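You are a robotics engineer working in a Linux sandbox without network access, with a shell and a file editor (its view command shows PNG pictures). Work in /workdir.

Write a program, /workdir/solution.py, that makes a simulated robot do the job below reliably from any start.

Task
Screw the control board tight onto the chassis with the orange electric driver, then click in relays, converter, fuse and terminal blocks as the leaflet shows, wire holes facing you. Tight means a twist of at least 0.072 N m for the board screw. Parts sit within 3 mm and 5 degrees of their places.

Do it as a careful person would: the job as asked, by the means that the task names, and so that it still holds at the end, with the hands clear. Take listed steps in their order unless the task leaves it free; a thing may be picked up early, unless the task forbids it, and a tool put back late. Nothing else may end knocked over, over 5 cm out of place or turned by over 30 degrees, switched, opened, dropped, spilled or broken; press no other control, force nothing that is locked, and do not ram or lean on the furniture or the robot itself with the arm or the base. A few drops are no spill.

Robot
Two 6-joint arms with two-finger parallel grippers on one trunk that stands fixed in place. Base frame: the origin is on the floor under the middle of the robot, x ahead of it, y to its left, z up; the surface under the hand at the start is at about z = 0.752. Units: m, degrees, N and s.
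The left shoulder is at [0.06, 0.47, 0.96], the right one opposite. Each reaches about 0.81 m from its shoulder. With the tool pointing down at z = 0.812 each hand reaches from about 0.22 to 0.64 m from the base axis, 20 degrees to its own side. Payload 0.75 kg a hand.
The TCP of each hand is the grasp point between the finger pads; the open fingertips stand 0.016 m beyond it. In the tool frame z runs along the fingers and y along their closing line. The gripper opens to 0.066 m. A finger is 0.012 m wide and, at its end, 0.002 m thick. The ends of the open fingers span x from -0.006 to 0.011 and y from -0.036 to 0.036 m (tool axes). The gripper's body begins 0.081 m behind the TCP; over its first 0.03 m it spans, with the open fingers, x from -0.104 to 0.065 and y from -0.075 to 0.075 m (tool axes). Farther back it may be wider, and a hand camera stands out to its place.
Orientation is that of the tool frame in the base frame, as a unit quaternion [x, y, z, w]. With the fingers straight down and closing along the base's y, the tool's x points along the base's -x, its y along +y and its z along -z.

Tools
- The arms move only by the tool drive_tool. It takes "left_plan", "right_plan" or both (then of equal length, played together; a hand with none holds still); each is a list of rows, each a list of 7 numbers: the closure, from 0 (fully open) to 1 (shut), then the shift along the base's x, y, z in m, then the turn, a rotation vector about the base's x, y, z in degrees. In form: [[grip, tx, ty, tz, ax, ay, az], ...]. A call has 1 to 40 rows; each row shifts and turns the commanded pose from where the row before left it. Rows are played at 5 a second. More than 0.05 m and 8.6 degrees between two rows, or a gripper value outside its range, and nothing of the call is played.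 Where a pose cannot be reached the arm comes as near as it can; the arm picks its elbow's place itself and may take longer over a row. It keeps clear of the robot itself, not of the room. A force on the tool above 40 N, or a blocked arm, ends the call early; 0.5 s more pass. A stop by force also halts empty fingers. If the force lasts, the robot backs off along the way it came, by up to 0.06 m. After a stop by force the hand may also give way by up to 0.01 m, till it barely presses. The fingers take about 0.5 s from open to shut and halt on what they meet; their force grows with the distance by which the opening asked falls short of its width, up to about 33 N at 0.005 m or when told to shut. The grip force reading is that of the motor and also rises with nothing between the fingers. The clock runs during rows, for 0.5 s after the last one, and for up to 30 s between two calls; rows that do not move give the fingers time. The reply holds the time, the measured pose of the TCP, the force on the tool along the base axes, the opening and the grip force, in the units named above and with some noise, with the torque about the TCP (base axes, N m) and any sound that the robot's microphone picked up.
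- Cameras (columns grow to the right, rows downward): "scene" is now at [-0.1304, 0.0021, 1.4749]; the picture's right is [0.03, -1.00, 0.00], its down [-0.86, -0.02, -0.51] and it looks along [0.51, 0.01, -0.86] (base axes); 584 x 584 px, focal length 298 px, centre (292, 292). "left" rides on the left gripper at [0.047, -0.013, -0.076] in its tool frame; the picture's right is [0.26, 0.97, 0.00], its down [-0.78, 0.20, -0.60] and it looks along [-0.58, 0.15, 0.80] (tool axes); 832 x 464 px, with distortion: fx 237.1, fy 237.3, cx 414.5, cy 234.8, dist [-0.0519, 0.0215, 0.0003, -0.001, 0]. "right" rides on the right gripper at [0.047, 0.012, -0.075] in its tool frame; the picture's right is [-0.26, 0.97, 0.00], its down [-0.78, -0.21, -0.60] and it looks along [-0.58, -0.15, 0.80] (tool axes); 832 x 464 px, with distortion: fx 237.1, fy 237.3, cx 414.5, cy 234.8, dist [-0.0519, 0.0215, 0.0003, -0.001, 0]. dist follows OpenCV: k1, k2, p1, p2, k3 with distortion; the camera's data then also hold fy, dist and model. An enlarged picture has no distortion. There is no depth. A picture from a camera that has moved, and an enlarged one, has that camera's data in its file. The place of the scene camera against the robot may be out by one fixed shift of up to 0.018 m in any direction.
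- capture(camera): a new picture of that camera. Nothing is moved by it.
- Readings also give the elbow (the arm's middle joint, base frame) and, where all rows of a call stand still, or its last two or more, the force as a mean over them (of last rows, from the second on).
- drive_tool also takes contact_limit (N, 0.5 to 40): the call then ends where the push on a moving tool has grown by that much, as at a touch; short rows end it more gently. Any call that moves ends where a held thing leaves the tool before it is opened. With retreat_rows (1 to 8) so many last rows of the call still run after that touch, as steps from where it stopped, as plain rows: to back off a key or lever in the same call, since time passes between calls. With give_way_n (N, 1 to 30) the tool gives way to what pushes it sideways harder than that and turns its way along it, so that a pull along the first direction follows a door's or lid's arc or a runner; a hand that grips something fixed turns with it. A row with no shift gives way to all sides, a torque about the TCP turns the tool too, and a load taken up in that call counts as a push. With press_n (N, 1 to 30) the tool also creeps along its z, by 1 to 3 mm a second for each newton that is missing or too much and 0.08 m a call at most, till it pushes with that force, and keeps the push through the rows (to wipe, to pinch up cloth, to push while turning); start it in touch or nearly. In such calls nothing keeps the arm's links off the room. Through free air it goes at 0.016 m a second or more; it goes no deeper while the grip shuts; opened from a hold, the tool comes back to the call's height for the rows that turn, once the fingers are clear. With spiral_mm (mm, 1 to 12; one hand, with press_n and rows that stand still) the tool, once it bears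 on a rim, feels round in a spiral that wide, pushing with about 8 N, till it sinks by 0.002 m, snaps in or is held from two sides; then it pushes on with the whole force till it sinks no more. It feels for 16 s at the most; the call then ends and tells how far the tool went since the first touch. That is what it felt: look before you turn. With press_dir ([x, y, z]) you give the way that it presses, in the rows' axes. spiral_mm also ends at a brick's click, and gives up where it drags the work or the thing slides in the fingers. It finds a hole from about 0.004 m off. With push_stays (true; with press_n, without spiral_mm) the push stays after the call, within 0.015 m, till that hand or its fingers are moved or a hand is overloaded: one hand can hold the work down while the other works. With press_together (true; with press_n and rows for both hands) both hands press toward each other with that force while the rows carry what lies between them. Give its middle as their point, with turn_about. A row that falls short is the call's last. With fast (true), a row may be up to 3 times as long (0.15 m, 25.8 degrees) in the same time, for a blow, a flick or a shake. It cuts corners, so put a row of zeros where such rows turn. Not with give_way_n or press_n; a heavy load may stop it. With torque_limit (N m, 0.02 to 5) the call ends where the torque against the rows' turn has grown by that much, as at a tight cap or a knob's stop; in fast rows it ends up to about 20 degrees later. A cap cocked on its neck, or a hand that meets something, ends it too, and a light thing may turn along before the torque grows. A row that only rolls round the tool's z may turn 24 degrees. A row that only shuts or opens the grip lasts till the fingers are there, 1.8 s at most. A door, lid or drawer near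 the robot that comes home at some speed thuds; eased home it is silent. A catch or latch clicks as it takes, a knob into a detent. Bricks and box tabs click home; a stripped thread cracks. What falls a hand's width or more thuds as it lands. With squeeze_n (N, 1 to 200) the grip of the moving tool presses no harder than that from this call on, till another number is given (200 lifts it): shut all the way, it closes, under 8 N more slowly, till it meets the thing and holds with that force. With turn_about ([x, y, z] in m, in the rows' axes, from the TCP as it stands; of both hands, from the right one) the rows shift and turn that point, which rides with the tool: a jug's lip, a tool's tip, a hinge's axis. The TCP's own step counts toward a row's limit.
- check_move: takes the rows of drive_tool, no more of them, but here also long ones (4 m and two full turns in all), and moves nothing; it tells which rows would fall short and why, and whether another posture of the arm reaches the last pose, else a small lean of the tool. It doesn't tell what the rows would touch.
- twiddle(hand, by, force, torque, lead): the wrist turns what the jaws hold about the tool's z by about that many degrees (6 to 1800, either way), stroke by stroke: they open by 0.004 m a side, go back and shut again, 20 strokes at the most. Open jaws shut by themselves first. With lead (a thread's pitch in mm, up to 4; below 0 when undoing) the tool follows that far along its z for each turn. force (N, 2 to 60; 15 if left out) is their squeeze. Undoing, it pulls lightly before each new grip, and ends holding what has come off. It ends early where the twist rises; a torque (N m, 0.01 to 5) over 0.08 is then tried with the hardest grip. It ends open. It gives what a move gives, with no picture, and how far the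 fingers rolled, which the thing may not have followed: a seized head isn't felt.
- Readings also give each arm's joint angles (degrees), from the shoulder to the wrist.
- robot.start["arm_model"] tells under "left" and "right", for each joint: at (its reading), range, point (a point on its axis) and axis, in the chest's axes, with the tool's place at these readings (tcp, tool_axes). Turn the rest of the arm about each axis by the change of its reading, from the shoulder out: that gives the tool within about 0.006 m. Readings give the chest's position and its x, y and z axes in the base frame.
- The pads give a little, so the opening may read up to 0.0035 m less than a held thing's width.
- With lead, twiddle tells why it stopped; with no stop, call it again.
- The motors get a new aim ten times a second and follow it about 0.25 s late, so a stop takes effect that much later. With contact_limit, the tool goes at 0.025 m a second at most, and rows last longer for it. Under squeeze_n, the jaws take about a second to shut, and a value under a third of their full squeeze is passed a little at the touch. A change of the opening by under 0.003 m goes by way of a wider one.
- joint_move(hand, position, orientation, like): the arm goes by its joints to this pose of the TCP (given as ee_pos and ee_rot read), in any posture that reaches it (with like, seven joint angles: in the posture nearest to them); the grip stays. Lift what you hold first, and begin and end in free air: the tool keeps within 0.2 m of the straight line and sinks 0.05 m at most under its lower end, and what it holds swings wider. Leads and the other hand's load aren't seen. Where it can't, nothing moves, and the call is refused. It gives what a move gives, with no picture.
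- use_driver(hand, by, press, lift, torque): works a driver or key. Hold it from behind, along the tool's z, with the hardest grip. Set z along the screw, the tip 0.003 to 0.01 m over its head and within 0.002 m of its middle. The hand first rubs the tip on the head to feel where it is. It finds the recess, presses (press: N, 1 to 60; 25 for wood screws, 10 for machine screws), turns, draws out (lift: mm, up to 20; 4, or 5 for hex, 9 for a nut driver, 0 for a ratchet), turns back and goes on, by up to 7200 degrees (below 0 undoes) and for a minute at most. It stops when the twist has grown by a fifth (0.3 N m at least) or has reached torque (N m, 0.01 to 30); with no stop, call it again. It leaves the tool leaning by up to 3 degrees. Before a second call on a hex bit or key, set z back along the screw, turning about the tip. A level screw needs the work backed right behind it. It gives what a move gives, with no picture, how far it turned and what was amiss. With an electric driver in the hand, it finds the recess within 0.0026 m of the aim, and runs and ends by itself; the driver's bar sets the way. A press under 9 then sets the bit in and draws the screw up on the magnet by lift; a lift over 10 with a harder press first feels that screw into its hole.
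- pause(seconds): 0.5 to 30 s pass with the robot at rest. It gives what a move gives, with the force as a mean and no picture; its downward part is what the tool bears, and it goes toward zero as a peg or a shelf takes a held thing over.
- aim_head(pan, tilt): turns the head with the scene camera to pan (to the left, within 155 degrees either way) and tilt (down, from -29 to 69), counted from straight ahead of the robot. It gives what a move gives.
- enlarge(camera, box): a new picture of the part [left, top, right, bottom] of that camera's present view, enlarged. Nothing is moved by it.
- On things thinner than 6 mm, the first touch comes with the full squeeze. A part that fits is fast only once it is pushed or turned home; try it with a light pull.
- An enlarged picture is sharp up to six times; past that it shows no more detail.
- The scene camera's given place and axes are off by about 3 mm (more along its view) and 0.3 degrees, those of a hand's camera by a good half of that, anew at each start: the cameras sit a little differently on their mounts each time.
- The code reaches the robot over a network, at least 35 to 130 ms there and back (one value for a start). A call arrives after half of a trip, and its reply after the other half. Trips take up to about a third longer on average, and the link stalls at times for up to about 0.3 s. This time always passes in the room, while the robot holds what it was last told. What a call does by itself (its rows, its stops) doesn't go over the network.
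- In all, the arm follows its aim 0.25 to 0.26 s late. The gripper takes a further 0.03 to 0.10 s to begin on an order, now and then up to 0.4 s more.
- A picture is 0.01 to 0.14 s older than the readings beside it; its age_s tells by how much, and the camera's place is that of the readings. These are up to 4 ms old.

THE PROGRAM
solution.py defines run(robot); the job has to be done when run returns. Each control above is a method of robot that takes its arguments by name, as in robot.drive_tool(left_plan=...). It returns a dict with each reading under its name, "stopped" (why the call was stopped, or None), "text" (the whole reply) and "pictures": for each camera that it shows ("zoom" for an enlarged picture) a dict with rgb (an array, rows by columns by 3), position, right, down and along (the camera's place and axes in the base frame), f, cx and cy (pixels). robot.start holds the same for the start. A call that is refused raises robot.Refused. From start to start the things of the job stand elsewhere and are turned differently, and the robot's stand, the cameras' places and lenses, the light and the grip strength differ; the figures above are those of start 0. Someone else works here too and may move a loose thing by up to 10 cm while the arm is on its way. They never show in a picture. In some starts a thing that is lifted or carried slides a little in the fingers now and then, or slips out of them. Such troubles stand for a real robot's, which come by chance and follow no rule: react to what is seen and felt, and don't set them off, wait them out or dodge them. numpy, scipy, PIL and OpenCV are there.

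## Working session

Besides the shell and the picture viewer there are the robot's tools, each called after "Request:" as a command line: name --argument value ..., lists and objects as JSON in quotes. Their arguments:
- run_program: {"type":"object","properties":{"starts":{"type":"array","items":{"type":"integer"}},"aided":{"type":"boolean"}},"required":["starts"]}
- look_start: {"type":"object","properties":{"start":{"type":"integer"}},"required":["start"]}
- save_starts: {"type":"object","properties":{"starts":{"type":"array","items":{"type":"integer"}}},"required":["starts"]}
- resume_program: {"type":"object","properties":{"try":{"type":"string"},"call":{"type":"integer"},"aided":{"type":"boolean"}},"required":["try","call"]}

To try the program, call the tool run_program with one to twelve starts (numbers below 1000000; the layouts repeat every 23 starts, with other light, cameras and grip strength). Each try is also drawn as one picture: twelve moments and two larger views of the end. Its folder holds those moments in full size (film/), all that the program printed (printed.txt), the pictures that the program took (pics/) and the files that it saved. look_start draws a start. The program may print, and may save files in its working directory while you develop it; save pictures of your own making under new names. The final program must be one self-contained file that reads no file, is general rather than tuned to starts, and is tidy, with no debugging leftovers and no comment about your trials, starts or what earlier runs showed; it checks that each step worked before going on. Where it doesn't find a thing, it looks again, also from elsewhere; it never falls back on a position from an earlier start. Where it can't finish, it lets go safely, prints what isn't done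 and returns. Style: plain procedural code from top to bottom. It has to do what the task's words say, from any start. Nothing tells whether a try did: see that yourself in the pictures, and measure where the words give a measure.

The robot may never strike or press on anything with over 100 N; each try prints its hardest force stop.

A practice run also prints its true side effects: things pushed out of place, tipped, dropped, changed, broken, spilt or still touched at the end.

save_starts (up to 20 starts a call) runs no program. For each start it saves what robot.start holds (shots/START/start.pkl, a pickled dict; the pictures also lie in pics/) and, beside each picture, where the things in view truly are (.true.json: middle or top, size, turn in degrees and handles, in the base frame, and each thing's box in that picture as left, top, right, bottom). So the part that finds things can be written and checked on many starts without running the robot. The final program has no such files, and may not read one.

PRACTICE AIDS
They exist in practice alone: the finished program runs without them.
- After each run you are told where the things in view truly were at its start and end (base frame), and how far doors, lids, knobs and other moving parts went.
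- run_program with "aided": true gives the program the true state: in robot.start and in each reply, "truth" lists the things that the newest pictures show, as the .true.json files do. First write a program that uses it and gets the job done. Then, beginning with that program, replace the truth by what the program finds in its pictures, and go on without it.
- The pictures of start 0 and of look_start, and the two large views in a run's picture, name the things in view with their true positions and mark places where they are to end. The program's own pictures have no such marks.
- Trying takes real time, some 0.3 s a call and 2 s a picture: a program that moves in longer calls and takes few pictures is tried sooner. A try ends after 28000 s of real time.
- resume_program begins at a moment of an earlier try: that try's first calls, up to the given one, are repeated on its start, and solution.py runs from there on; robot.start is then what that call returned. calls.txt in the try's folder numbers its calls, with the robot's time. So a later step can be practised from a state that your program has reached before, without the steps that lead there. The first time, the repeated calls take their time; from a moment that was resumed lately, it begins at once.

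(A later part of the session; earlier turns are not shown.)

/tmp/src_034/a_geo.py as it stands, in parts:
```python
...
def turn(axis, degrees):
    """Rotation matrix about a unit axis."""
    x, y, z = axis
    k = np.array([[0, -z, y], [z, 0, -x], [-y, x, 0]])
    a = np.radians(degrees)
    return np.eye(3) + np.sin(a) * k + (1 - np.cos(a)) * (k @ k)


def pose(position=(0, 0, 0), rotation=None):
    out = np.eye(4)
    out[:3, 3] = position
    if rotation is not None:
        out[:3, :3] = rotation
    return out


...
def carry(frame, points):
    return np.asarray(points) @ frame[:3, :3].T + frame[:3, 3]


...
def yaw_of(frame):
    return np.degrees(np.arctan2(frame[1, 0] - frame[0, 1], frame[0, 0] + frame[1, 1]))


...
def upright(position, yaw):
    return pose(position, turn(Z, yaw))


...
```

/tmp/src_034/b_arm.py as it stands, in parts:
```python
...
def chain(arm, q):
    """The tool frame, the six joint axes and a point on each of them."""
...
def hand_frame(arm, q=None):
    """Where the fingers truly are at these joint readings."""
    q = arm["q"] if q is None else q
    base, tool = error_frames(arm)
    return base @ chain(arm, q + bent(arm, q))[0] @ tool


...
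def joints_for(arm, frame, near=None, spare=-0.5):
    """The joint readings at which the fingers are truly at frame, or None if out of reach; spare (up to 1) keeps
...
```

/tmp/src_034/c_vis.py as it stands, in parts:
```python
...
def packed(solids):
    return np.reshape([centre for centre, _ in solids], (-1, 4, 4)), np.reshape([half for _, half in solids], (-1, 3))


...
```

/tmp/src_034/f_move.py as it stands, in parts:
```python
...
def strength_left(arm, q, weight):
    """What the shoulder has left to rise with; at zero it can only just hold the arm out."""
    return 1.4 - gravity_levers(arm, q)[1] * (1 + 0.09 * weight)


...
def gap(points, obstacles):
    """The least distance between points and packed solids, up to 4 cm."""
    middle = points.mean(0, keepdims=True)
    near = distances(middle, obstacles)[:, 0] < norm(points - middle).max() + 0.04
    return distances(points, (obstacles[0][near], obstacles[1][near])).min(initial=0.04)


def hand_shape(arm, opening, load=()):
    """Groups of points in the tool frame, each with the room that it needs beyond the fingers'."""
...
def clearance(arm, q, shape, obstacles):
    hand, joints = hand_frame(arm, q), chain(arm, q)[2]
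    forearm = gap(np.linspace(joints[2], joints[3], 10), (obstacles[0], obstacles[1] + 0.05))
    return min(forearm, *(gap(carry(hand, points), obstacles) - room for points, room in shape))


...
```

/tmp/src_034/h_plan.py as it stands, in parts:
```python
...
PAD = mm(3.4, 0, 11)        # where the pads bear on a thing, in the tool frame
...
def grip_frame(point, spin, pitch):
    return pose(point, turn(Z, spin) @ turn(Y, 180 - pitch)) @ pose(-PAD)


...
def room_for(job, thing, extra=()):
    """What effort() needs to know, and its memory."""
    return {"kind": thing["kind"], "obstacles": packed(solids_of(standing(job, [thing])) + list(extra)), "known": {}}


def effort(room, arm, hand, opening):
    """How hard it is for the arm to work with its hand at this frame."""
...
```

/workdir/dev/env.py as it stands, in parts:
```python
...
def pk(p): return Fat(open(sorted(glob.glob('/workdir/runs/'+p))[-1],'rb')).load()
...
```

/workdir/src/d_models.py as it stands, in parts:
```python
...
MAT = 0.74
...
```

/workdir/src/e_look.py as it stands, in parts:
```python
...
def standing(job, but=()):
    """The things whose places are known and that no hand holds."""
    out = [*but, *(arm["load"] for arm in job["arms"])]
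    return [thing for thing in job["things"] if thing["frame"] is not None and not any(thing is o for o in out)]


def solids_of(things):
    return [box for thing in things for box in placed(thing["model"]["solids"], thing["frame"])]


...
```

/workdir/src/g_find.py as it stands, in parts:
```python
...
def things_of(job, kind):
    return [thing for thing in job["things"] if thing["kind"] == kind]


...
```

```bash
cd /workdir; grep -n -E "found|While|plan" runs/042_start195/out.txt | sed -E 's/\[ +/[/g; s/ +/ /g' | cut -c1-180 | head -70; ls runs/042_start195 | grep -v fn_ | head -30; cat src/f_move.py | head -150
```

```text
5:[15] found chassis [480.07 96.68 761.72] 0.0652 0.0885 326 0.746 1.09
7:[15] found holder [626.81 -234.61 775.01] 0.0725 0.0681 115 0.92 1.23
9:[15] found driver [625.53 -191.39 912.02] -0.623 0.222 176 0.967 1.29
11:[15] found leaflet [768.79 51.4 875.01] -4.09 0.259 114 0.74 1.06
13:[15] found board [385.92 389.92 758.64] -2.87 0.284 551 0.872 1.21
15:[15] found terminal tray [464.54 -223.69 744.01] -0.055 0.495 90 0.978 1.27
18:[15] found relay tray [558.42 462.39 743.99] -6.65 0.0863 86 0.935 1.23
20:[15] found screw plate [356.38 -174.01 746. ] 0.0218 0.0578 82 0.932 1.22
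23:[15] found blue relay [733.52 495.4 757.5 ] 32.1 0.0991 57 1 1.92
24:[15] found blue relay [566.38 556.05 761.49] 68.6 0.0889 80 0.941 1.75
31:[15] found yellow relay [565.18 422.68 761.49] -36.9 0.106 76 0.95 1.9
32:[15] found yellow relay [558.61 505.83 761.49] 95.2 0.0645 67 0.848 1.8
38:[15] found converter [632.79 101.57 749. ] 22.9 0.0248 55 1 1.67
42:[15] found fuse [673.02 433.04 753. ] -41.9 0.0419 49 0.845 1.46
46:[15] found green terminal block [542.78 -239.51 751. ] -37.5 0.0612 51 1 1.8
53:[15] found grey terminal block [340.83 23.85 751. ] 58.6 0.0305 55 0.821 1.51
57:[15] found orange terminal block [616.17 -111.82 751. ] 94.9 0.0715 39 1 1.68
63:[15] found screw [430.47 -83.19 752. ] 0.208 0.0272 16 0.8 1.48
64:[15] found screw [338.98 -339.53 752. ] -1.15 0.0254 20 0.833 1.47
65:[15] found screw [625.04 16.23 752. ] 0.74 0.00567 17 0.895 1.46
66:[15] found screw [596.64 -5.46 752. ] -0.485 0.0016 11 0.786 1.27
103:[50] plan screw [0.62 0.02 0.75] early cost 1.56 pitch 45 skew 0
114:[58] plan board [0.39 0.39 0.76] left cost 0.00784 pitch 3.27 width 0.0344 skew 0 stop None
150:[90] plan screw [0.33 0.16 0.75] left cost 0.0102 pitch 0.109 width 0.009 skew 0 stop None
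186:[119] plan screw [0.43 -0.08 0.75] left cost 0.793 pitch 30 width 0.009 skew 0 stop None
222:[149] plan screw [0.34 -0.34 0.75] right cost 1.26 pitch 37.5 width 0.009 skew 0 stop None
277:[192] plan screw [0.6 -0.01 0.75] right cost 4.25 pitch 42 width 0.009 skew 0 stop None
329:[234] driver plan right 16.9 [0. 0. 0.2] 45 [np.float64(0.3), 100.0, np.float64(0.3), 100.0]
581:[416] plan blue relay [0.57 0.56 0.76] left cost 0.38 pitch 0.0889 width 0.028 skew 0 stop None
615:[443] plan yellow relay [0.56 0.51 0.76] left cost 0.0949 pitch 15.1 width 0.028 skew 0 stop None
648:[468] plan yellow relay [0.57 0.42 0.76] left cost 0.276 pitch 22.6 width 0.028 skew 0 stop None
687:[499] plan blue relay [0.73 0.5 0.76] left cost 1.09 pitch 37.5 width 0.021 skew 0 stop (array([0.33, -0.04, 0.74]), np.float64(0.0))
706:[517] plan blue relay [0.33 -0.04 0.76] left cost 0.412 pitch 30.1 width 0.028 skew 0 stop None
738:[544] plan converter [0.63 0.1 0.75] left cost 5.21 pitch 30 width 0.025 skew 0 stop None
776:[575] plan fuse [0.67 0.43 0.75] left cost 0.208 pitch 22.5 width 0.028 skew 0 stop None
817:[611] plan green terminal block [0.54 -0.24 0.75] right cost 2.15 pitch 52.5 width 0.014 skew 0 stop None
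856:[643] plan grey terminal block [0.34 0.03 0.75] left cost 0.00711 pitch 0.398 width 0.014 skew 0 stop None
895:[677] plan orange terminal block [0.62 -0.11 0.75] right cost 12.1 pitch 54 width 0.0201 skew 20 stop None
903:[684] plan orange terminal block [0.62 -0.11 0.75] right cost 14.1 pitch 54 width 0.0201 skew 20 stop None
908:While trying to click in the orange terminal block at (-57, -52.2): the orange terminal block isn't where it was seen
918:[698] found orange terminal block [656.73 -48.45 751. ] 98.3 0.0444 37 0.974 1.7
929:While trying to click in the orange terminal block at (-57, -52.2): no hand can get at the orange terminal block
939:[715] found orange terminal block [656.61 -48.49 751. ] -81 0.085 36 0.947 1.67
950:While trying to click in the orange terminal block at (-57, -52.2): no hand can get at the orange terminal block
994:While trying to click in the orange terminal block at (-57, -52.2): no orange terminal block is to be seen
1004:[800] found orange terminal block [656.55 -48.5 751. ] -81.1 0.0777 36 0.947 1.66
1015:While trying to click in the orange terminal block at (-57, -52.2): no hand can get at the orange terminal block
1025:[817] found orange terminal block [656.61 -48.41 751. ] 98.7 0.0799 35 0.921 1.67
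1036:While trying to click in the orange terminal block at (-57, -52.2): no hand can get at the orange terminal block
calls.txt
film
film.png
job_0015_step01.pkl
job_0025_step02.pkl
job_0036_step03.pkl
job_0058_step04.pkl
job_0090_step05.pkl
job_0119_step06.pkl
job_0149_step07.pkl
job_0192_step08.pkl
job_0234_step09.pkl
job_0274_step10.pkl
job_0307_step11.pkl
job_0351_step12.pkl
job_0383_step13.pkl
job_0416_step14.pkl
job_0443_step15.pkl
job_0468_step16.pkl
job_0499_step17.pkl
job_0544_step18.pkl
job_0575_step19.pkl
job_0611_step20.pkl
job_0640_step21.pkl
job_0674_step22.pkl
job_0688_trouble.pkl
job_0705_trouble.pkl
job_0722_trouble.pkl
job_0789_trouble.pkl
job_0807_trouble.pkl


# ------------------------------------------------------------------ moving

class Trouble(Exception):
    """A step didn't work."""


def burden(arm):
    return WEIGHTS.get(arm["load"]["kind"], 0) if arm["load"] else 0


def strength_left(arm, q, weight):
    """What the shoulder has left to rise with; at zero it can only just hold the arm out."""
    return 1.4 - gravity_levers(arm, q)[1] * (1 + 0.09 * weight)


def lag(arm, q, way):
    """How far the soft joints come to rest from their aim after turning that way (-1 to 1)."""
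    load = gravity_levers(arm, q)
    sag = load * [0, 1.25, 0.9, 0.3, 0.3, 0] + arm["bias"][0] - burden(arm) * jacobian(arm, q)[2] / JOINT_STIFFNESS
    friction = [0.14, 0.2, 0.1, 0.1, 0.1, 0.12] + np.abs(load) * [0, 0.55, 0, 0, 0, 0] + arm["bias"][1]
    return sag - friction * way


def learn_lag(arm, wanted, way):
    miss = np.clip(arm["q"] - wanted, -1, 1) * np.abs(way)
    arm["bias"] = np.clip(arm["bias"] + [0.2 * miss, -0.15 * miss * way], [[-1], [-0.1]], [[1], [0.6]])


def play(job, arm, aims, grips=None, **options):
    """Send joint aims to the arm as rows of drive_tool."""
    grips = [arm["grip"]] * len(aims) if grips is None else grips
    aims = np.clip(aims, JOINT_LOW - JOINT_RESERVE, JOINT_HIGH + JOINT_RESERVE)
    for first in range(0, len(aims), 40):
        rows = []
        for aim, grip in zip(aims[first:first + 40], grips[first:]):
            step = twist_between(chain(arm, arm["aim"])[0], chain(arm, aim)[0]).round(9)
            rows.append([float(grip), *step[:3].tolist(), *np.degrees(step[3:]).tolist()])
            arm["aim"], arm["grip"] = np.array(aim), grip
        reply = take_readings(job, job["robot"].drive_tool(**{arm["name"] + "_plan": rows}, **options))
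        job["heard"] += str(reply.get("heard") or "")
        if reply["stopped"] or "out of reach" in reply["text"] or np.abs(arm["q"] - arm["aim"]).max() > 14:
            note("out of step", arm["name"], arm["q"], arm["aim"])  # DEV
            take_readings(job, job["robot"].pause(seconds=0.5))
            arm["aim"], arm["in step"] = arm["q"] - lag(arm, arm["q"], 0), False
            break
    for each in job["arms"]:
        if each["load"] and each["opening"] < 2 * MM:
            lost, each["load"] = each["load"], None
            lose(job, lost, hand_frame(each)[:3, 3])
            raise Trouble("the " + lost["kind"] + " has left the " + each["name"] + " hand")
    return reply


def check_free(arm, reply):
    """Make sure that a move through free air met nothing."""
    if reply["stopped"] and "left the tool" not in reply["stopped"]:
        raise Trouble("the " + arm["name"] + " arm was stopped on its way")


def paced(arm, aims, speed):
    """Rows that lead smoothly from the first of these aims through the others; speed is in m/s."""
    fine = [aims[0]]
    for a, b in zip(aims, aims[1:]):
        fine.extend(np.linspace(a, b, int(np.abs(b - a).max() / 3) + 2)[1:])
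    frames, turns = [chain(arm, q)[0] for q in fine], np.diff(fine, axis=0)
    steps = np.array([twist_between(a, b) for a, b in zip(frames, frames[1:])])
    spare = np.array([strength_left(arm, q, burden(arm)) for q in fine[1:]])
    seconds = np.max([norm(steps[:, :3]) / speed, 0.3 * norm(steps[:, 3:]) / speed, np.abs(turns).max(1) / 50,
                      -turns[:, 1] / np.maximum(40 * spare, 1.5)], 0)
    clock = np.r_[0, np.cumsum(seconds + 1e-9)]
    count = int(clock[-1] / 0.2) + 1
    pace = np.r_[0.5, np.ones(count - 1), 0.5] if clock[-1] * speed > 0.02 else np.ones(count)
    times = np.cumsum(pace) / pace.sum() * clock[-1]
    return list(np.array([np.interp(times, clock, column) for column in np.transpose(fine)]).T)


def get_in_step(job, arm, aim=None):
    """Tell the arm by its joints to be where it is, or at an aim close by, so that its aim is known exactly."""
    aim = np.clip(arm["q"] - lag(arm, arm["q"], 0) if aim is None else aim, JOINT_LOW, JOINT_HIGH)
    tool = chain(arm, aim)[0]
    try:
        take_readings(job, job["robot"].joint_move(
            hand=arm["name"], position=tool[:3, 3].tolist(), like=np.insert(aim * arm["signs"], 2, 0).tolist(),
            orientation=Rotation.from_matrix(tool[:3, :3]).as_quat().tolist()))
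        arm["aim"], arm["in step"] = aim, True
    except job["robot"].Refused as refusal:
        print("The", arm["name"], "arm goes on from its reading:", refusal)


def line_joints(arm, q, goal):
    """Postures along the straight way to the goal frame, or None."""
    start, route = hand_frame(arm, q), [q]
    twist = twist_between(start, goal)
    count = int(max(norm(twist[:3]) / 0.012, norm(twist[3:]) / 0.05)) + 1
    for share in np.arange(1, count + 1) / count:
        q = joints_for(arm, nudged(start, twist * share), q)
        if q is None or np.abs(q - route[-1]).max() > 25:
            return None
        route.append(q)
    return route


def glide(job, arm, goal, speed=0.05, learn=True, **options):
    """Move the hand along a straight line."""
    route = line_joints(arm, arm["q"], goal)
    if route is None:
        raise Trouble("the " + arm["name"] + " hand doesn't reach")
    ways = np.tanh(np.diff(route, axis=0) / 0.05)
    aims = [q - lag(arm, q, way) for q, way in zip(route, [ways[0], *ways])]
    rows = paced(arm, [arm["aim"], aims[0]], 0.15) + paced(arm, aims, speed)
    reply = play(job, arm, rows + rows[-1:], **options)
    if learn and arm["in step"]:
        learn_lag(arm, route[-1], ways[-1])
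    note("glide miss", twist_between(goal, hand_frame(arm)) / spread(1, 1), arm["force"])  # DEV
    return reply


def settle(job, arm, goal, within):
    """Glide to the goal, and draw each joint on by what it lacks if the hand comes to rest too far from it."""
    if not arm["in step"]:
        get_in_step(job, arm)
    check_free(arm, glide(job, arm, goal))
    for _ in range(3):
        miss = (hand_frame(arm) - goal)[:3, 3]
        if norm(miss * [1, 1, 0.6]) < within:
            break
        if arm["force"] @ unit(miss) > 11:
            raise Trouble("something is in the way of the " + arm["name"] + " hand")
        q = joints_for(arm, goal, arm["q"])
        way = np.tanh((q - arm["q"]) / 0.05)
        lead, least = arm["aim"] - arm["q"], -lag(arm, q, 0.7 * way)
        aim = q + np.where((least - lead) * way > 0, least, lead)
        check_free(arm, play(job, arm, paced(arm, [arm["aim"], aim], 0.1)))
        note("settle miss", twist_between(goal, hand_frame(arm)) / spread(1, 1), arm["force"])  # DEV


def push(job, arm, goal, force, rest=1, stir=0.0):
    """Move to the goal, or till something is in the way, and bear down there with about this force; with stir, the
    aim then goes twice round a circle of that radius."""
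    q, deeper = (joints_for(arm, shifted(goal, -Z * depth), arm["q"], -2) for depth in (0, 2 * MM))
    if q is None or deeper is None:
        raise Trouble("the " + arm["name"] + " hand doesn't reach")
    way = np.tanh((deeper - arm["q"]) / 0.05)
    tip = chain(arm, q)[0] @ (arm["hold"] if arm["load"] else np.eye(4))
    start, end = arm["q"] - lag(arm, arm["q"], way), q - lag(arm, q, way)
    beyond = end - force * jacobian(arm, q, tip[:3, 3])[2] / JOINT_STIFFNESS
    rows = paced(arm, [arm["aim"], start], 0.15) + paced(arm, [start, end], 0.02) + paced(arm, [end, beyond], 0.04)
    sideways = np.degrees(np.linalg.pinv(jacobian(arm, q), 0.02)[:, :3])
```

```bash
cd /workdir; cat src/b_arm.py; sed -n 150,330p src/f_move.py
```

```text
# ------------------------------------------------------------------ the arms
# Joint vectors are in degrees: heading, shoulder, elbow, forearm roll, wrist pitch, wrist roll.

UPPER_ARM, FOREARM, HAND = np.array([0.06, 0, 0.3]), 0.3, 0.19975
JOINT_LOW = np.array([-170, -60, 17, -170, -100, -172])
JOINT_HIGH = np.array([170, 69.7, 165, 170, 123, 172])
JOINT_SPARE = np.array([3, 1, 6, 5, 4, 5])          # what plans keep in hand
JOINT_RESERVE = np.array([4, 0.2, 4, 4, 2.5, 2.5])  # what is left beyond the limits above
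JOINT_STIFFNESS = np.radians([60, 300, 230, 80, 120, 20])       # N m for each degree
# How a hand truly lies against its readings: base twist, joint offsets, sag under gravity, tool twist.
ERROR_SIGMA = np.r_[spread(9, 0.4), np.radians([0.6, 1, 1, 2, 2, 3]), np.radians([1, 1.5, 0.6, 0.6]), spread(3, 0.7)]


def new_arm(name, side, start):
    return {"name": name, "side": side, "signs": np.array([-side, 1, 1, -side, 1, -side]),
            "shoulder": np.round(np.add(start["chest position"], start["arm_model"][name]["point"][1]), 3),
            "error": np.zeros(len(ERROR_SIGMA)), "doubt": np.diag(ERROR_SIGMA ** 2), "rest": np.eye(4),
            "bias": np.zeros((2, 6)), "aim": None, "in step": False, "grip": 0.0, "gains": None,
            "load": None, "hold": np.eye(4), "width": 0.0}


def chain(arm, q):
    """The tool frame, the six joint axes and a point on each of them."""
    waist = turn(Z, q[0])
    fore = waist @ turn(Y, q[1] + q[2])
    rolled = fore @ turn(Z, q[3])
    tool = rolled @ turn(Y, q[4]) @ turn(Z, q[5])
    elbow = arm["shoulder"] + waist @ turn(Y, q[1]) @ UPPER_ARM
    wrist = elbow + fore[:, 2] * FOREARM
    axes = np.array([Z, waist[:, 1], waist[:, 1], fore[:, 2], rolled[:, 1], tool[:, 2]])
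    points = np.array([arm["shoulder"], arm["shoulder"], elbow, wrist, wrist, wrist])
    return pose(wrist + tool[:, 2] * HAND, tool), axes, points


def jacobian(arm, q, point=None):
    """Twist of a point on the hand for each radian of each joint."""
    tool, axes, points = chain(arm, q)
    return np.c_[np.cross(axes, (tool[:3, 3] if point is None else point) - points), axes].T


def gravity_levers(arm, q):
    """A measure of the arm's own weight on each joint."""
    tool, axes, points = chain(arm, q)
    elbow, wrist = points[2], points[3]
    levers = wrist + 0.09 * tool[:3, 2] - points
    levers[:3] += 0.8 * ((elbow + wrist) / 2 - points[:3])
    levers[1] += 0.6 * (elbow - points[1])
    return (levers[:, 0] * axes[:, 1] - levers[:, 1] * axes[:, 0]) * [0, 1, 1, 10, 10, 0]


def bent(arm, q):
    error = arm["error"]
    return np.degrees(error[6:12] + np.r_[0, error[12:16], 0] * gravity_levers(arm, q))


def error_frames(arm):
    error = arm["error"]
    return nudged(np.eye(4), error[:6], arm["shoulder"]), nudged(np.eye(4), error[16:]) @ arm["rest"]


def hand_frame(arm, q=None):
    """Where the fingers truly are at these joint readings."""
    q = arm["q"] if q is None else q
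    base, tool = error_frames(arm)
    return base @ chain(arm, q + bent(arm, q))[0] @ tool


def ideal_joints(arm, tool, near):
    wrist = tool[:3, 3] - tool[:3, 2] * HAND - arm["shoulder"]
    upper = norm(UPPER_ARM)
    fold = (wrist @ wrist - upper ** 2 - FOREARM ** 2) / (2 * upper * FOREARM)
    if abs(fold) > 1:
        return None
    fold, crook = np.arccos(fold), np.arctan2(UPPER_ARM[0], UPPER_ARM[2])
    rise = np.arctan2(norm(wrist[:2]), wrist[2]) - np.arctan2(FOREARM * np.sin(fold), upper + FOREARM * np.cos(fold))
    q = np.degrees([np.arctan2(wrist[1], wrist[0]), rise - crook, fold + crook])
    m = (turn(Z, q[0]) @ turn(Y, q[1] + q[2])).T @ tool[:3, :3]
    end = np.degrees([np.arctan2(m[1, 2], m[0, 2]), np.arccos(np.clip(m[2, 2], -1, 1)), np.arctan2(m[2, 1], -m[2, 0])])
    flipped = wrap(end * [1, -1, 1] + [180, 0, 180])
    roll = 0 if near is None else near[3]
    return np.r_[q, end if abs(end[0] - roll) <= abs(flipped[0] - roll) else flipped]


def joints_for(arm, frame, near=None, spare=-0.5):
    """The joint readings at which the fingers are truly at frame, or None if out of reach; spare (up to 1) keeps
    some of each joint's range in hand."""
    base, tool = error_frames(arm)
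    q = ideal_joints(arm, inverse(base) @ frame @ inverse(tool), near)
    if q is None:
        return None
    q = q - bent(arm, q - bent(arm, q))
    return q if np.all(np.minimum(q - JOINT_LOW, JOINT_HIGH - q) > spare * JOINT_SPARE) else None


def error_slope(arm):
    """The hand's twist for a change of each number of the arm's error."""
    frame, moves = hand_frame(arm), jacobian(arm, arm["q"])
    base = np.eye(6)
    base[:3, 3:] = np.cross(np.eye(3), frame[:3, 3] - arm["shoulder"]).T
    return np.hstack([base, moves, (moves * gravity_levers(arm, arm["q"]))[:, 1:5], np.kron(np.eye(2), frame[:3, :3])])


def learn_error(arm, seen, covariance):
    """Kalman update of the arm's error from one sighting of its true hand frame."""
    frame, slope = hand_frame(dict(arm, rest=np.eye(4))), error_slope(arm)
    miss = twist_between(frame, seen)
    scatter = np.diag(spread(0.8, 0.2) ** 2)
    total = slope @ arm["doubt"] @ slope.T + 4 * covariance + scatter
    if miss @ np.linalg.solve(total, miss) > 60:
        return False
    gain = arm["doubt"] @ slope.T @ np.linalg.inv(total)
    arm["error"] = arm["error"] + gain @ miss
    arm["doubt"] = arm["doubt"] - gain @ slope @ arm["doubt"]
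    rest = scatter @ np.linalg.solve(total, miss)
    arm["rest"] = inverse(frame) @ nudged(frame, rest)
    return True


def sharpen_joints(arm, q, tool):
    """Joint readings and the tool's reading are both rounded; together they tell more."""
    grain = spread(0.1, 0.035)
    rows = np.vstack([jacobian(arm, q) / grain[:, None], np.eye(6) / np.radians(0.05)])
    miss = np.r_[twist_between(chain(arm, q)[0], tool) / grain, np.zeros(6)]
    return q + np.degrees(np.linalg.lstsq(rows, miss, rcond=None)[0])


def take_readings(job, reply):
    for arm in job["arms"]:
        name = arm["name"]
        tool = pose(reply[name + "_ee_pos"], Rotation.from_quat(reply[name + "_ee_rot"]).as_matrix())
        arm["q"] = sharpen_joints(arm, np.delete(reply[name + "_joint angles"], 2) * arm["signs"], tool)
        arm["opening"], arm["force"] = reply[name + "_opening"], np.array(reply[name + "_contact_force"])
    return reply
    sideways = np.degrees(np.linalg.pinv(jacobian(arm, q), 0.02)[:, :3])
    rows += [beyond + sideways @ turn(Z, angle)[:, 0] * stir for angle in range(0, 720, 60) if stir]
    reply = play(job, arm, rows + [beyond] * rest)
    note("push", force, twist_between(goal, hand_frame(arm), tip[:3, 3]) / spread(1, 1), arm["force"])  # DEV
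    return reply


def set_opening(job, arm, width, **options):
    return play(job, arm, [arm["aim"]], [float(np.clip(1 - width / 0.066, 0, 1))], **options)


def skin(solids, step):
    """Points all over the solids."""
    points = [np.zeros((0, 3))]
    for centre, half in solids:
        grid = np.stack(np.meshgrid(*(np.linspace(-1, 1, int(2 * h / step) + 2) for h in half)), -1).reshape(-1, 3)
        points.append(carry(centre, grid[np.abs(grid).max(1) == 1] * half))
    return np.vstack(points)


def distances(points, obstacles):
    """From each of the packed solids to each point; below zero inside."""
    centres, halves = obstacles
    beyond = np.abs((points - centres[:, None, :3, 3]) @ centres[:, :3, :3]) - halves[:, None]
    return norm(np.maximum(beyond, 0)) + np.minimum(beyond.max(-1), 0)


def gap(points, obstacles):
    """The least distance between points and packed solids, up to 4 cm."""
    middle = points.mean(0, keepdims=True)
    near = distances(middle, obstacles)[:, 0] < norm(points - middle).max() + 0.04
    return distances(points, (obstacles[0][near], obstacles[1][near])).min(initial=0.04)


def hand_shape(arm, opening, load=()):
    """Groups of points in the tool frame, each with the room that it needs beyond the fingers'."""
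    fingers = finger_outline(opening, mm(0, 4, 9, 15, 22, 30, 40, 52, 70))
    fingers = np.concatenate([fingers, (fingers[:, ::2] + fingers[:, 1::2]) / 2], 1).reshape(-1, 3)
    if "skin" not in arm:
        arm["skin"] = [(skin([box], 0.012), 3 * MM) for box in gripper_solids(arm)]
    return [(fingers, 0)] + arm["skin"] + ([(skin(load, 0.015), 0)] if load else [])


def present_shape(arm):
    return hand_shape(arm, arm["opening"], placed(arm["load"]["model"]["solids"], arm["hold"]) if arm["load"] else ())


def clearance(arm, q, shape, obstacles):
    hand, joints = hand_frame(arm, q), chain(arm, q)[2]
    forearm = gap(np.linspace(joints[2], joints[3], 10), (obstacles[0], obstacles[1] + 0.05))
    return min(forearm, *(gap(carry(hand, points), obstacles) - room for points, room in shape))


def obstacles_for(job, arm=None, but=()):
    """The things on the bench, packed; for an arm, the other arm and its load as well."""
    solids = solids_of(standing(job, but))
    if arm:
        other = other_arm(job, arm)
        solids += arm_solids(other) + ([] if any(other["load"] is thing for thing in but) else load_solids(other))
    return packed(solids)


def raised(arm, q, height, fold=0):
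    """The posture with the hand about that much higher and, by fold degrees of the elbow, nearer."""
    angle = np.degrees(height / max(norm(chain(arm, q)[2][3, :2] - arm["shoulder"][:2]), 0.3))
    fold = np.clip(135 - q[2], 0, fold)
    wrist = (angle - fold / 2) * np.cos(np.radians(q[3]))
    return np.clip(q + [0, -angle - fold / 2, fold, 0, wrist, 0], JOINT_LOW, JOINT_HIGH)


def drawn_in(arm, q):
    """The posture with the elbow folded and the hand tipped up to keep its height, which relieves the shoulder."""
    axes = chain(arm, q)[0][:3, :3]
    axes = turn(unit(np.cross(axes[:, 2], Z)), 32) @ axes
    wrist = chain(arm, q + [0, -1.5, 20, 0, 0, 0])[2][3]
    return np.clip(ideal_joints(arm, pose(wrist + axes[:, 2] * HAND, axes), q), JOINT_LOW + 5, JOINT_HIGH - 5)


def route_room(arm, route, shape, obstacles, enough):
    """By how much a route keeps more room than it should; gives up below enough."""
    postures = np.array(route[:1] + paced(arm, route, 0.1))
    points = np.array([chain(arm, q)[0][:3, 3] for q in postures])
    gone = np.r_[0, np.cumsum(norm(np.diff(points, axis=0)))]
    first, last = (clearance(arm, q, shape, obstacles) for q in (route[0], route[-1]))
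    wanted = np.minimum(0.022, np.minimum(first + 0.12 * gone, last + 0.12 * (gone[-1] - gone)) - 3 * MM)
    room = 1.0
    for i in np.argsort(np.arange(len(postures)) * 0.618 % 1):
        room = min(room, clearance(arm, postures[i], shape, obstacles) - wanted[i])
        if room < enough:
            break
    return room


def find_route(job, arm, goal):
    shape, obstacles, outsets = present_shape(arm), obstacles_for(job, arm), [[arm["q"]]]
    if strength_left(arm, arm["q"], burden(arm)) < min(0.08, strength_left(arm, goal, burden(arm)) - 0.03):
        outsets.insert(0, [arm["q"], drawn_in(arm, arm["q"])])
    best, best_room = None, -0.008
    for outset in outsets:
        ends = [(q, hand_frame(arm, q)[2, 3]) for q in (outset[-1], goal)]
        for extra, fold in [(None, 0), (0.01, 0), (0.04, 0), (0.08, 0), (0.03, 40), (0.14, 0), (0.08, 70), (0.22, 0),
                            (0.2, 50), (0.3, 20)]:
            over = [raised(arm, q, max(ends[0][1], ends[1][1]) + extra - z, fold) for q, z in ends if extra]
            room = route_room(arm, outset + over + [goal], shape, obstacles, best_room)
            if room > best_room:
                best, best_room = outset + over + [goal], room
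            if room > 0:
                return best
    return best


def travel(job, arm, goal, opening=0.066):
    """Move through free air to a posture; the other arm makes way if it has to. Empty fingers go to the opening."""
    if not arm["in step"]:
        get_in_step(job, arm)
    if not arm["load"]:
        arm["grip"], arm["opening"] = 1 - opening / 0.066, max(opening, arm["opening"])
    other = other_arm(job, arm)
    movable = not other["load"] and not is_parked(other) and goal is not arm["park"]
    crowded = movable and clearance(arm, goal, present_shape(arm), packed(arm_solids(other))) < 0.025
    route = None if crowded else find_route(job, arm, goal)
    if route is None and movable:
        park(job, other)
        route = find_route(job, arm, goal)
    if route is None:
        raise Trouble("there is no free way for the " + arm["name"] + " arm")
    way = np.tanh((route[-1] - route[-2]) / 0.05)
    aims = [arm["aim"]] + [q - lag(arm, q, 0) for q in route[1:-1]] + [goal - lag(arm, goal, way)]
    rows = paced(arm, aims, 0.13 if burden(arm) else 0.2)
    check_free(arm, play(job, arm, rows + rows[-1:]))
    if not arm["in step"]:
        # Rows may end where the wrist is straight; a move by the joints gets past that.
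        rows = rows[np.abs(rows - arm["q"]).max(1).argmin() + 2:] + rows[-1:]
        get_in_step(job, arm, rows[0])
        check_free(arm, play(job, arm, rows))
    if np.abs(arm["q"] - goal).max() > 10:
        raise Trouble("the " + arm["name"] + " arm doesn't get to where it is sent")


def is_parked(arm):
    return np.abs(arm["q"] - arm["park"]).max() < 5


def park(job, arm):
    if not is_parked(arm):
        travel(job, arm, arm["park"])


def pointing(arm, point, tilt=0, spin=0):
    """A tool frame at the point: fingers down, tilted away from the shoulder, camera on the shoulder's side."""
    out = point - arm["shoulder"]
    return pose(point, turn(Z, np.degrees(np.arctan2(out[1], out[0])) + spin) @ turn(Y, 180 - tilt))


def sees(arm, q, points, blockers):
    """Whether the hand's camera has a clear view of the points in this posture."""
    hand = hand_frame(arm, q)
    camera = hand @ arm["mount"]
    local = carry(inverse(camera), points)
    framed = np.all(np.abs(local[:, :2]) < local[:, 2:] * [0.8, 0.6]) and local[:, 2].max() < 0.42
    return framed and not hidden(camera[:3, 3], points, blockers + placed(finger_solids(0.066), hand)).any()


def viewpoint(job, arm, point, reach, slopes, spins=(0, 25, -25, 50, -50), suits=None):
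    """A posture in which the camera has the point between the open fingers, looking down by one of the slopes."""
    shape, obstacles = hand_shape(arm, 0.066), obstacles_for(job, arm)
    eye = arm["mount"][:3, 3]
    for slope in slopes:
        for spin in spins:
            for distance in (reach, 1.3 * reach):
                frame = pointing(arm, point, 66 - slope, spin) @ pose(-eye - unit(Z * 0.03 - eye) * distance)
                q = joints_for(arm, frame, spare=1)
                if q is not None and abs(q[4]) > 12 and clearance(arm, q, shape, obstacles) > 0.028:
                    if suits is None or suits(q):
                        return q
    return None
```

```bash
cd /workdir; cat > /tmp/t1.py <<'E'
exec(open('/workdir/dev/env.py').read())
job=pk('042_start195/job_0705_trouble.pkl')
if isinstance(job,tuple): job=job[0]
th=things_of(job,'orange terminal block')[0]
th['frame']=upright([0.6567,-0.0485,MAT],98.3)
for t in standing(job):
    if t['kind']!='bench': print(t['kind'],t['frame'][:3,3].round(3),round(yaw_of(t['frame'])))
print([a['shoulder'] for a in job['arms']])
room=room_for(job,th)
top=np.r_[0.6567,-0.0485,MAT+0.018]
for arm in job['arms']:
  for pitch in range(39,88,3):
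    out=[]
    for spin in range(-90,100,10):
        hand=grip_frame(top,spin,pitch)
        q=joints_for(arm,hand,spare=-0.5)
        if q is None: continue
        q1=joints_for(arm,hand,spare=1)
        c=clearance(arm,q,hand_shape(arm,0.036),room['obstacles'])
        out.append('%d:q%.0f/%.0f%s c%.0f e%.0f s%.2f'%(spin,q[1],q[2],'' if q1 is not None else '!',c*1000,effort(room,arm,hand,0.036),strength_left(arm,q,0)))
    if out: print(arm['name'],pitch,' | '.join(out))
E
python3 /tmp/t1.py; ls runs/042_start195/film
```

```text
chassis [0.48 0.1  0.75] 0
holder [ 0.63 -0.23  0.74] 0
driver [ 0.62 -0.19  0.75] 1
leaflet [0.69 0.06 0.74] -4
board [0.48 0.1  0.77] 0
board rest [0.39 0.39 0.74] -3
terminal tray [ 0.47 -0.22  0.74] 0
relay tray [0.56 0.46 0.74] -7
screw plate [ 0.36 -0.17  0.74] 0
blue relay [0.53 0.04 0.78] 0
blue relay [0.53 0.15 0.78] 0
yellow relay [0.53 0.08 0.78] 0
yellow relay [0.53 0.12 0.78] 0
converter [0.48 0.15 0.78] 0
fuse [0.48 0.04 0.78] 0
green terminal block [0.42 0.14 0.78] 0
grey terminal block [0.42 0.09 0.77] 0
orange terminal block [ 0.66 -0.05  0.74] 98
screw [0.42 0.2  0.76] 0
screw [ 0.54 -0.    0.76] 0
screw [0.54 0.2  0.76] 0
screw [ 0.42 -0.    0.76] 0
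[array([0.06, 0.47, 0.96]), array([ 0.06, -0.47,  0.96])]
right 48 30:q69/42! c-16 e100 s0.22 | 40:q69/43! c-16 e100 s0.22
right 51 20:q70/42! c-11 e100 s0.22 | 30:q68/47 c-21 e100 s0.23 | 40:q68/47 c-21 e100 s0.23 | 50:q70/43! c-18 e100 s0.22
right 54 20:q69/46! c-12 e100 s0.23 | 30:q67/50 c-23 e100 s0.24 | 40:q67/50 c-26 e100 s0.24 | 50:q69/47 c-19 e100 s0.23
right 57 20:q68/49 c-11 e100 s0.23 | 30:q67/53 c-24 e100 s0.24 | 40:q67/53 c-30 e100 s0.24 | 50:q68/50 c-25 e100 s0.24
right 60 20:q68/51 c-11 e100 s0.24 | 30:q66/55 c-23 e100 s0.25 | 40:q66/55 c-30 e100 s0.25 | 50:q68/52 c-27 e100 s0.24
right 63 20:q68/53 c-12 e100 s0.24 | 30:q67/57 c-22 e100 s0.25 | 40:q67/57 c-35 e100 s0.25 | 50:q68/54 c-31 e100 s0.25
right 66 20:q69/55! c-11 e100 s0.25 | 30:q67/58 c-23 e100 s0.26 | 40:q67/59 c-35 e100 s0.26 | 50:q69/55 c-34 e100 s0.25
right 69 20:q69/56! c-16 e100 s0.25 | 30:q68/59 c-23 e100 s0.26 | 40:q68/60 c-36 e100 s0.26 | 50:q69/56! c-35 e100 s0.25
right 72 30:q68/60 c-24 e100 s0.26 | 40:q68/60 c-34 e100 s0.26 | 50:q70/57! c-34 e100 s0.26
right 75 30:q69/60! c-26 e100 s0.27 | 40:q69/61! c-35 e100 s0.27
00_0s.png
01_31s.png
02_93s.png
03_149s.png
04_218s.png
05_304s.png
06_474s.png
07_664s.png
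08_819s.png
09_927s.png
10_1011s.png
11_1050s.png
```

View /workdir/runs/042_start195/film.png

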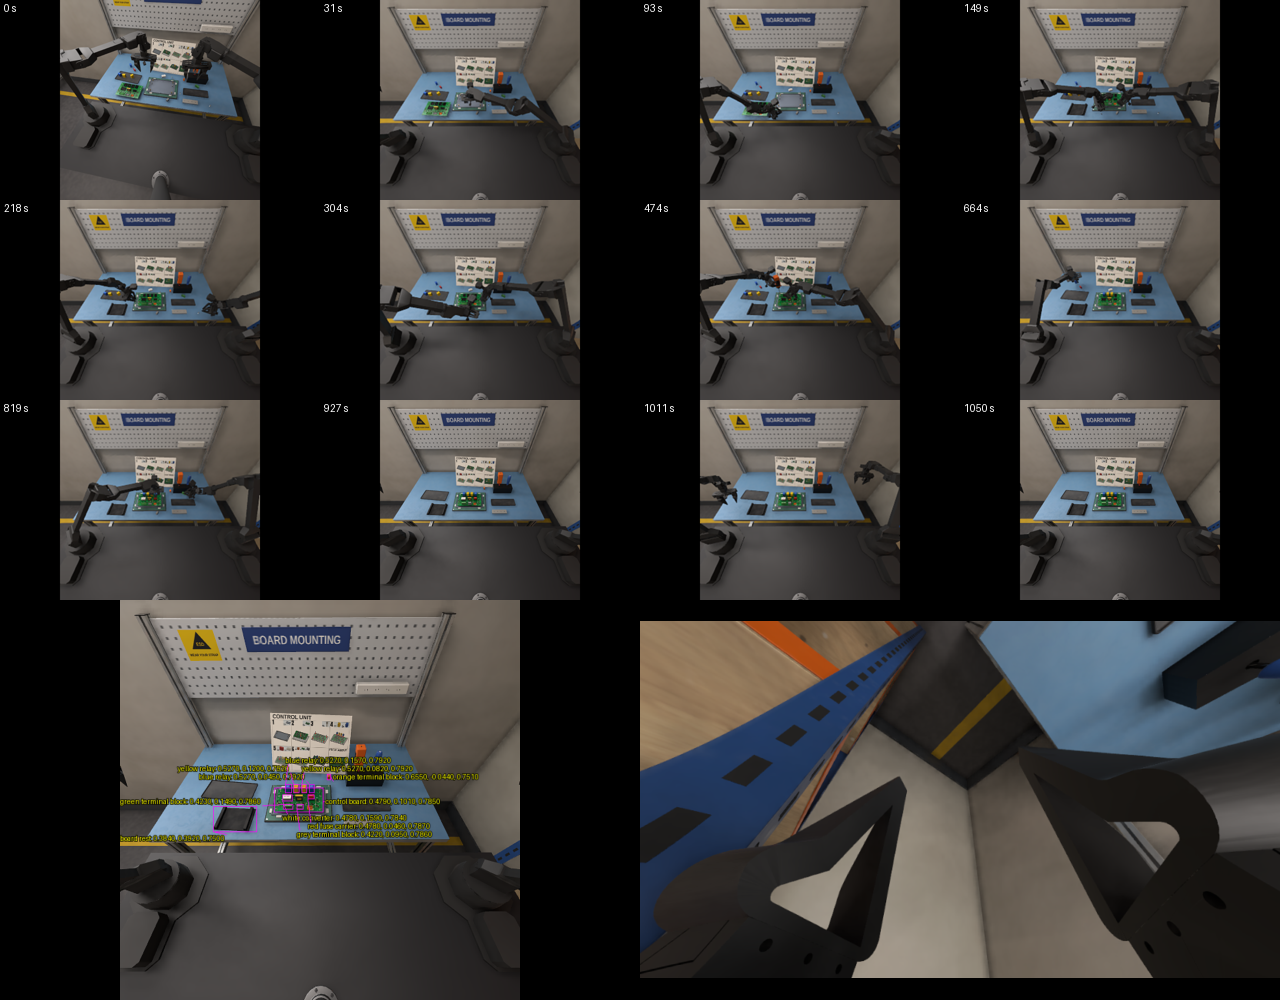

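```bash
cd /workdir; grep -n -A22 "^def gripper_solids" src/*.py; cat > /tmp/t1.py <<'E'
exec(open('/workdir/dev/env.py').read())
job=pk('042_start195/job_0705_trouble.pkl')
if isinstance(job,tuple): job=job[0]
th=things_of(job,'orange terminal block')[0]
th['frame']=upright([0.6567,-0.0485,MAT],98.3)
room=room_for(job,th)
top=np.r_[0.6567,-0.0485,MAT+0.018]
arm=job['arms'][1]
def why(q,op):
    hand,j=hand_frame(arm,q),chain(arm,q)[2];out=[]
    for t in standing(job,[th]):
        ob=packed(solids_of([t]))
        g=[gap(np.linspace(j[2],j[3],10),(ob[0],ob[1]+0.05))]+[gap(carry(hand,p),ob)-r for p,r in hand_shape(arm,op)]
        if min(g)<0.003: out.append((t['kind'],int(np.argmin(g)),round(min(g)*1000)))
    return out
for pitch,spin in ((48,30),(54,20),(60,20),(54,30),(60,30)):
  for roll in (0,-20,20,-40,40,180,160,200):
    hand=grip_frame(top,spin,pitch)@pose(PAD)@pose(rotation=turn(Z,roll))@pose(-PAD)
    q=joints_for(arm,hand,spare=-0.5)
    if q is not None: print(pitch,spin,roll,q.round(),why(q,0.03))
E
python3 /tmp/t1.py
```

```text
src/e_look.py:106:def gripper_solids(arm):
src/e_look.py-107-    """Camera, rail, bracket and motor in the tool frame."""
src/e_look.py-108-    return [solid(mm(52, -12.5 * arm["side"], -98), mm(28, 30, 33)), solid(mm(2, 0, -125), mm(64, 150, 44)),
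src/e_look.py-109-            solid(mm(-66, 0, -135), mm(76, 50, 52)), solid(mm(0, 0, -215), mm(80, 80, 90))]
src/e_look.py-110-
src/e_look.py-111-
src/e_look.py-112-def finger_solids(opening):
src/e_look.py-113-    solids = []
src/e_look.py-114-    for near, far in ((0, 10), (10, 24), (24, 45), (45, 70)):
src/e_look.py-115-        for finger in finger_outline(opening, mm(near, far)).reshape(2, -1, 3):
src/e_look.py-116-            low, high = finger.min(0) - Z * 0.027 * (far == 70), finger.max(0)
src/e_look.py-117-            solids.append((pose((low + high) / 2), (high - low) / 2))
src/e_look.py-118-    return solids
src/e_look.py-119-
src/e_look.py-120-
src/e_look.py-121-def link_solids(arm, q):
src/e_look.py-122-    points = chain(arm, q)[2]
src/e_look.py-123-    solids = []
src/e_look.py-124-    for start, end in ((points[1], points[2]), (points[2], points[3])):
src/e_look.py-125-        along, across = unit(end - start), turn(Z, q[0])[:, 1]
src/e_look.py-126-        solids.append((pose((start + end) / 2, np.c_[np.cross(across, along), across, along]), mm(40, 45, 175)))
src/e_look.py-127-    return solids
src/e_look.py-128-
48 30 0 [ 37.  69.  42. -15.  22.  22.] [('holder', 3, -16)]
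48 30 -20 [ 37.  69.  42. -15.  22.   3.] [('holder', 3, -1)]
48 30 20 [ 37.  69.  43. -15.  22.  42.] [('holder', 3, -16)]
48 30 -40 [ 38.  69.  43. -15.  22. -17.] [('holder', 2, 2)]
48 30 40 [ 37.  69.  43. -14.  21.  62.] [('holder', 3, -16)]
48 30 180 [  37.   68.   46.  -16.   20. -156.] [('bench', 4, -2), ('holder', 3, -18)]
48 30 200 [  37.   68.   45.  -17.   20. -136.] [('bench', 4, -3), ('chassis', 4, 2), ('holder', 3, -16)]
54 20 0 [ 40.  69.  46. -52.  21.  66.] [('chassis', 2, -3), ('holder', 3, -12)]
54 20 -20 [ 40.  69.  46. -52.  21.  46.] [('chassis', 3, 1), ('holder', 3, -5)]
54 20 20 [ 40.  69.  46. -53.  20.  87.] [('chassis', 2, 2), ('holder', 3, -10)]
54 20 -40 [ 41.  69.  46. -53.  21.  27.] [('chassis', 3, -1)]
54 20 40 [ 40.  69.  47. -53.  20. 107.] [('holder', 3, -13)]
54 20 180 [  41.   69.   48.  -57.   20. -109.] [('bench', 4, -17), ('holder', 3, -11), ('terminal tray', 4, -4)]
54 20 160 [  40.   68.   48.  -57.   19. -129.] [('bench', 4, -18), ('chassis', 3, 0), ('holder', 3, -6), ('terminal tray', 4, -2)]
54 20 200 [ 41.  69.  48. -56.  20. -89.] [('bench', 4, -18), ('chassis', 4, -8), ('holder', 3, -10)]
60 20 0 [ 41.  68.  51. -83.  18.  97.] [('bench', 2, -1), ('chassis', 2, -5), ('holder', 3, -11), ('board', 3, 3), ('screw', 3, 2)]
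60 20 -20 [ 41.  68.  51. -83.  18.  77.] [('bench', 2, -6), ('chassis', 3, -3), ('holder', 3, -12), ('board', 3, 3)]
60 20 20 [ 41.  68.  52. -84.  18. 118.] [('bench', 2, 1), ('chassis', 2, -6), ('holder', 3, -13)]
60 20 -40 [ 41.  69.  51. -83.  18.  57.] [('bench', 2, -4), ('chassis', 3, -6), ('board', 3, 3)]
60 20 40 [ 41.  68.  52. -85.  17. 138.] [('bench', 3, -1), ('chassis', 2, -3), ('holder', 3, -9)]
60 20 180 [ 41.  68.  53. -88.  18. -78.] [('bench', 4, -31), ('chassis', 3, 3), ('holder', 3, -12), ('board', 3, 0), ('terminal tray', 4, -4), ('screw', 3, 2)]
60 20 160 [ 41.  68.  53. -88.  18. -98.] [('bench', 4, -33), ('chassis', 3, -4), ('holder', 3, -14), ('terminal tray', 4, -5)]
60 20 200 [ 41.  69.  52. -87.  18. -58.] [('bench', 4, -33), ('chassis', 4, -9), ('holder', 3, -13)]
54 30 0 [ 37.  67.  50. -32.  11.  40.] [('holder', 3, -23)]
54 30 -20 [ 38.  67.  50. -33.  11.  20.] [('holder', 3, -7)]
54 30 20 [ 37.  67.  50. -32.  11.  59.] [('holder', 3, -18)]
54 30 -40 [ 38.  67.  50. -34.  11.   1.] [('holder', 2, 3)]
54 30 40 [ 37.  67.  51. -32.  11.  79.] [('holder', 3, -21)]
54 30 180 [  38.   67.   52.  -38.   10. -134.] [('bench', 4, -17), ('holder', 3, -24), ('terminal tray', 4, -3)]
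54 30 160 [  37.   67.   52.  -38.    9. -155.] [('bench', 4, -18), ('holder', 3, -9)]
54 30 200 [  38.   67.   52.  -39.   10. -114.] [('bench', 4, -18), ('chassis', 4, 2), ('holder', 3, -18), ('terminal tray', 4, -4)]
60 30 0 [ 38.  66.  55.  79.  -6. -71.] [('bench', 2, -1), ('holder', 3, -23)]
60 30 -20 [ 38.  67.  55.  79.  -7. -92.] [('bench', 2, -6), ('chassis', 3, 2), ('holder', 3, -14)]
60 30 20 [ 37.  66.  55.  78.  -6. -50.] [('bench', 2, 1), ('chassis', 2, -2), ('holder', 3, -20)]
60 30 -40 [  38.   67.   55.   79.   -7. -111.] [('bench', 2, -4), ('chassis', 3, 1), ('holder', 3, 0)]
60 30 40 [ 37.  66.  56.  76.  -6. -28.] [('bench', 3, -1), ('chassis', 2, 1), ('holder', 3, -26), ('driver', 4, -3)]
60 30 180 [ 38.  67.  57.  66.  -7. 122.] [('bench', 4, -31), ('holder', 3, -22), ('terminal tray', 4, -4)]
60 30 160 [ 38.  67.  57.  65.  -7. 102.] [('bench', 4, -33), ('chassis', 3, 0), ('holder', 3, -16), ('terminal tray', 4, 1)]
60 30 200 [ 38.  67.  56.  67.  -7. 140.] [('bench', 4, -33), ('chassis', 4, 2), ('holder', 3, -20), ('terminal tray', 4, -4)]
```

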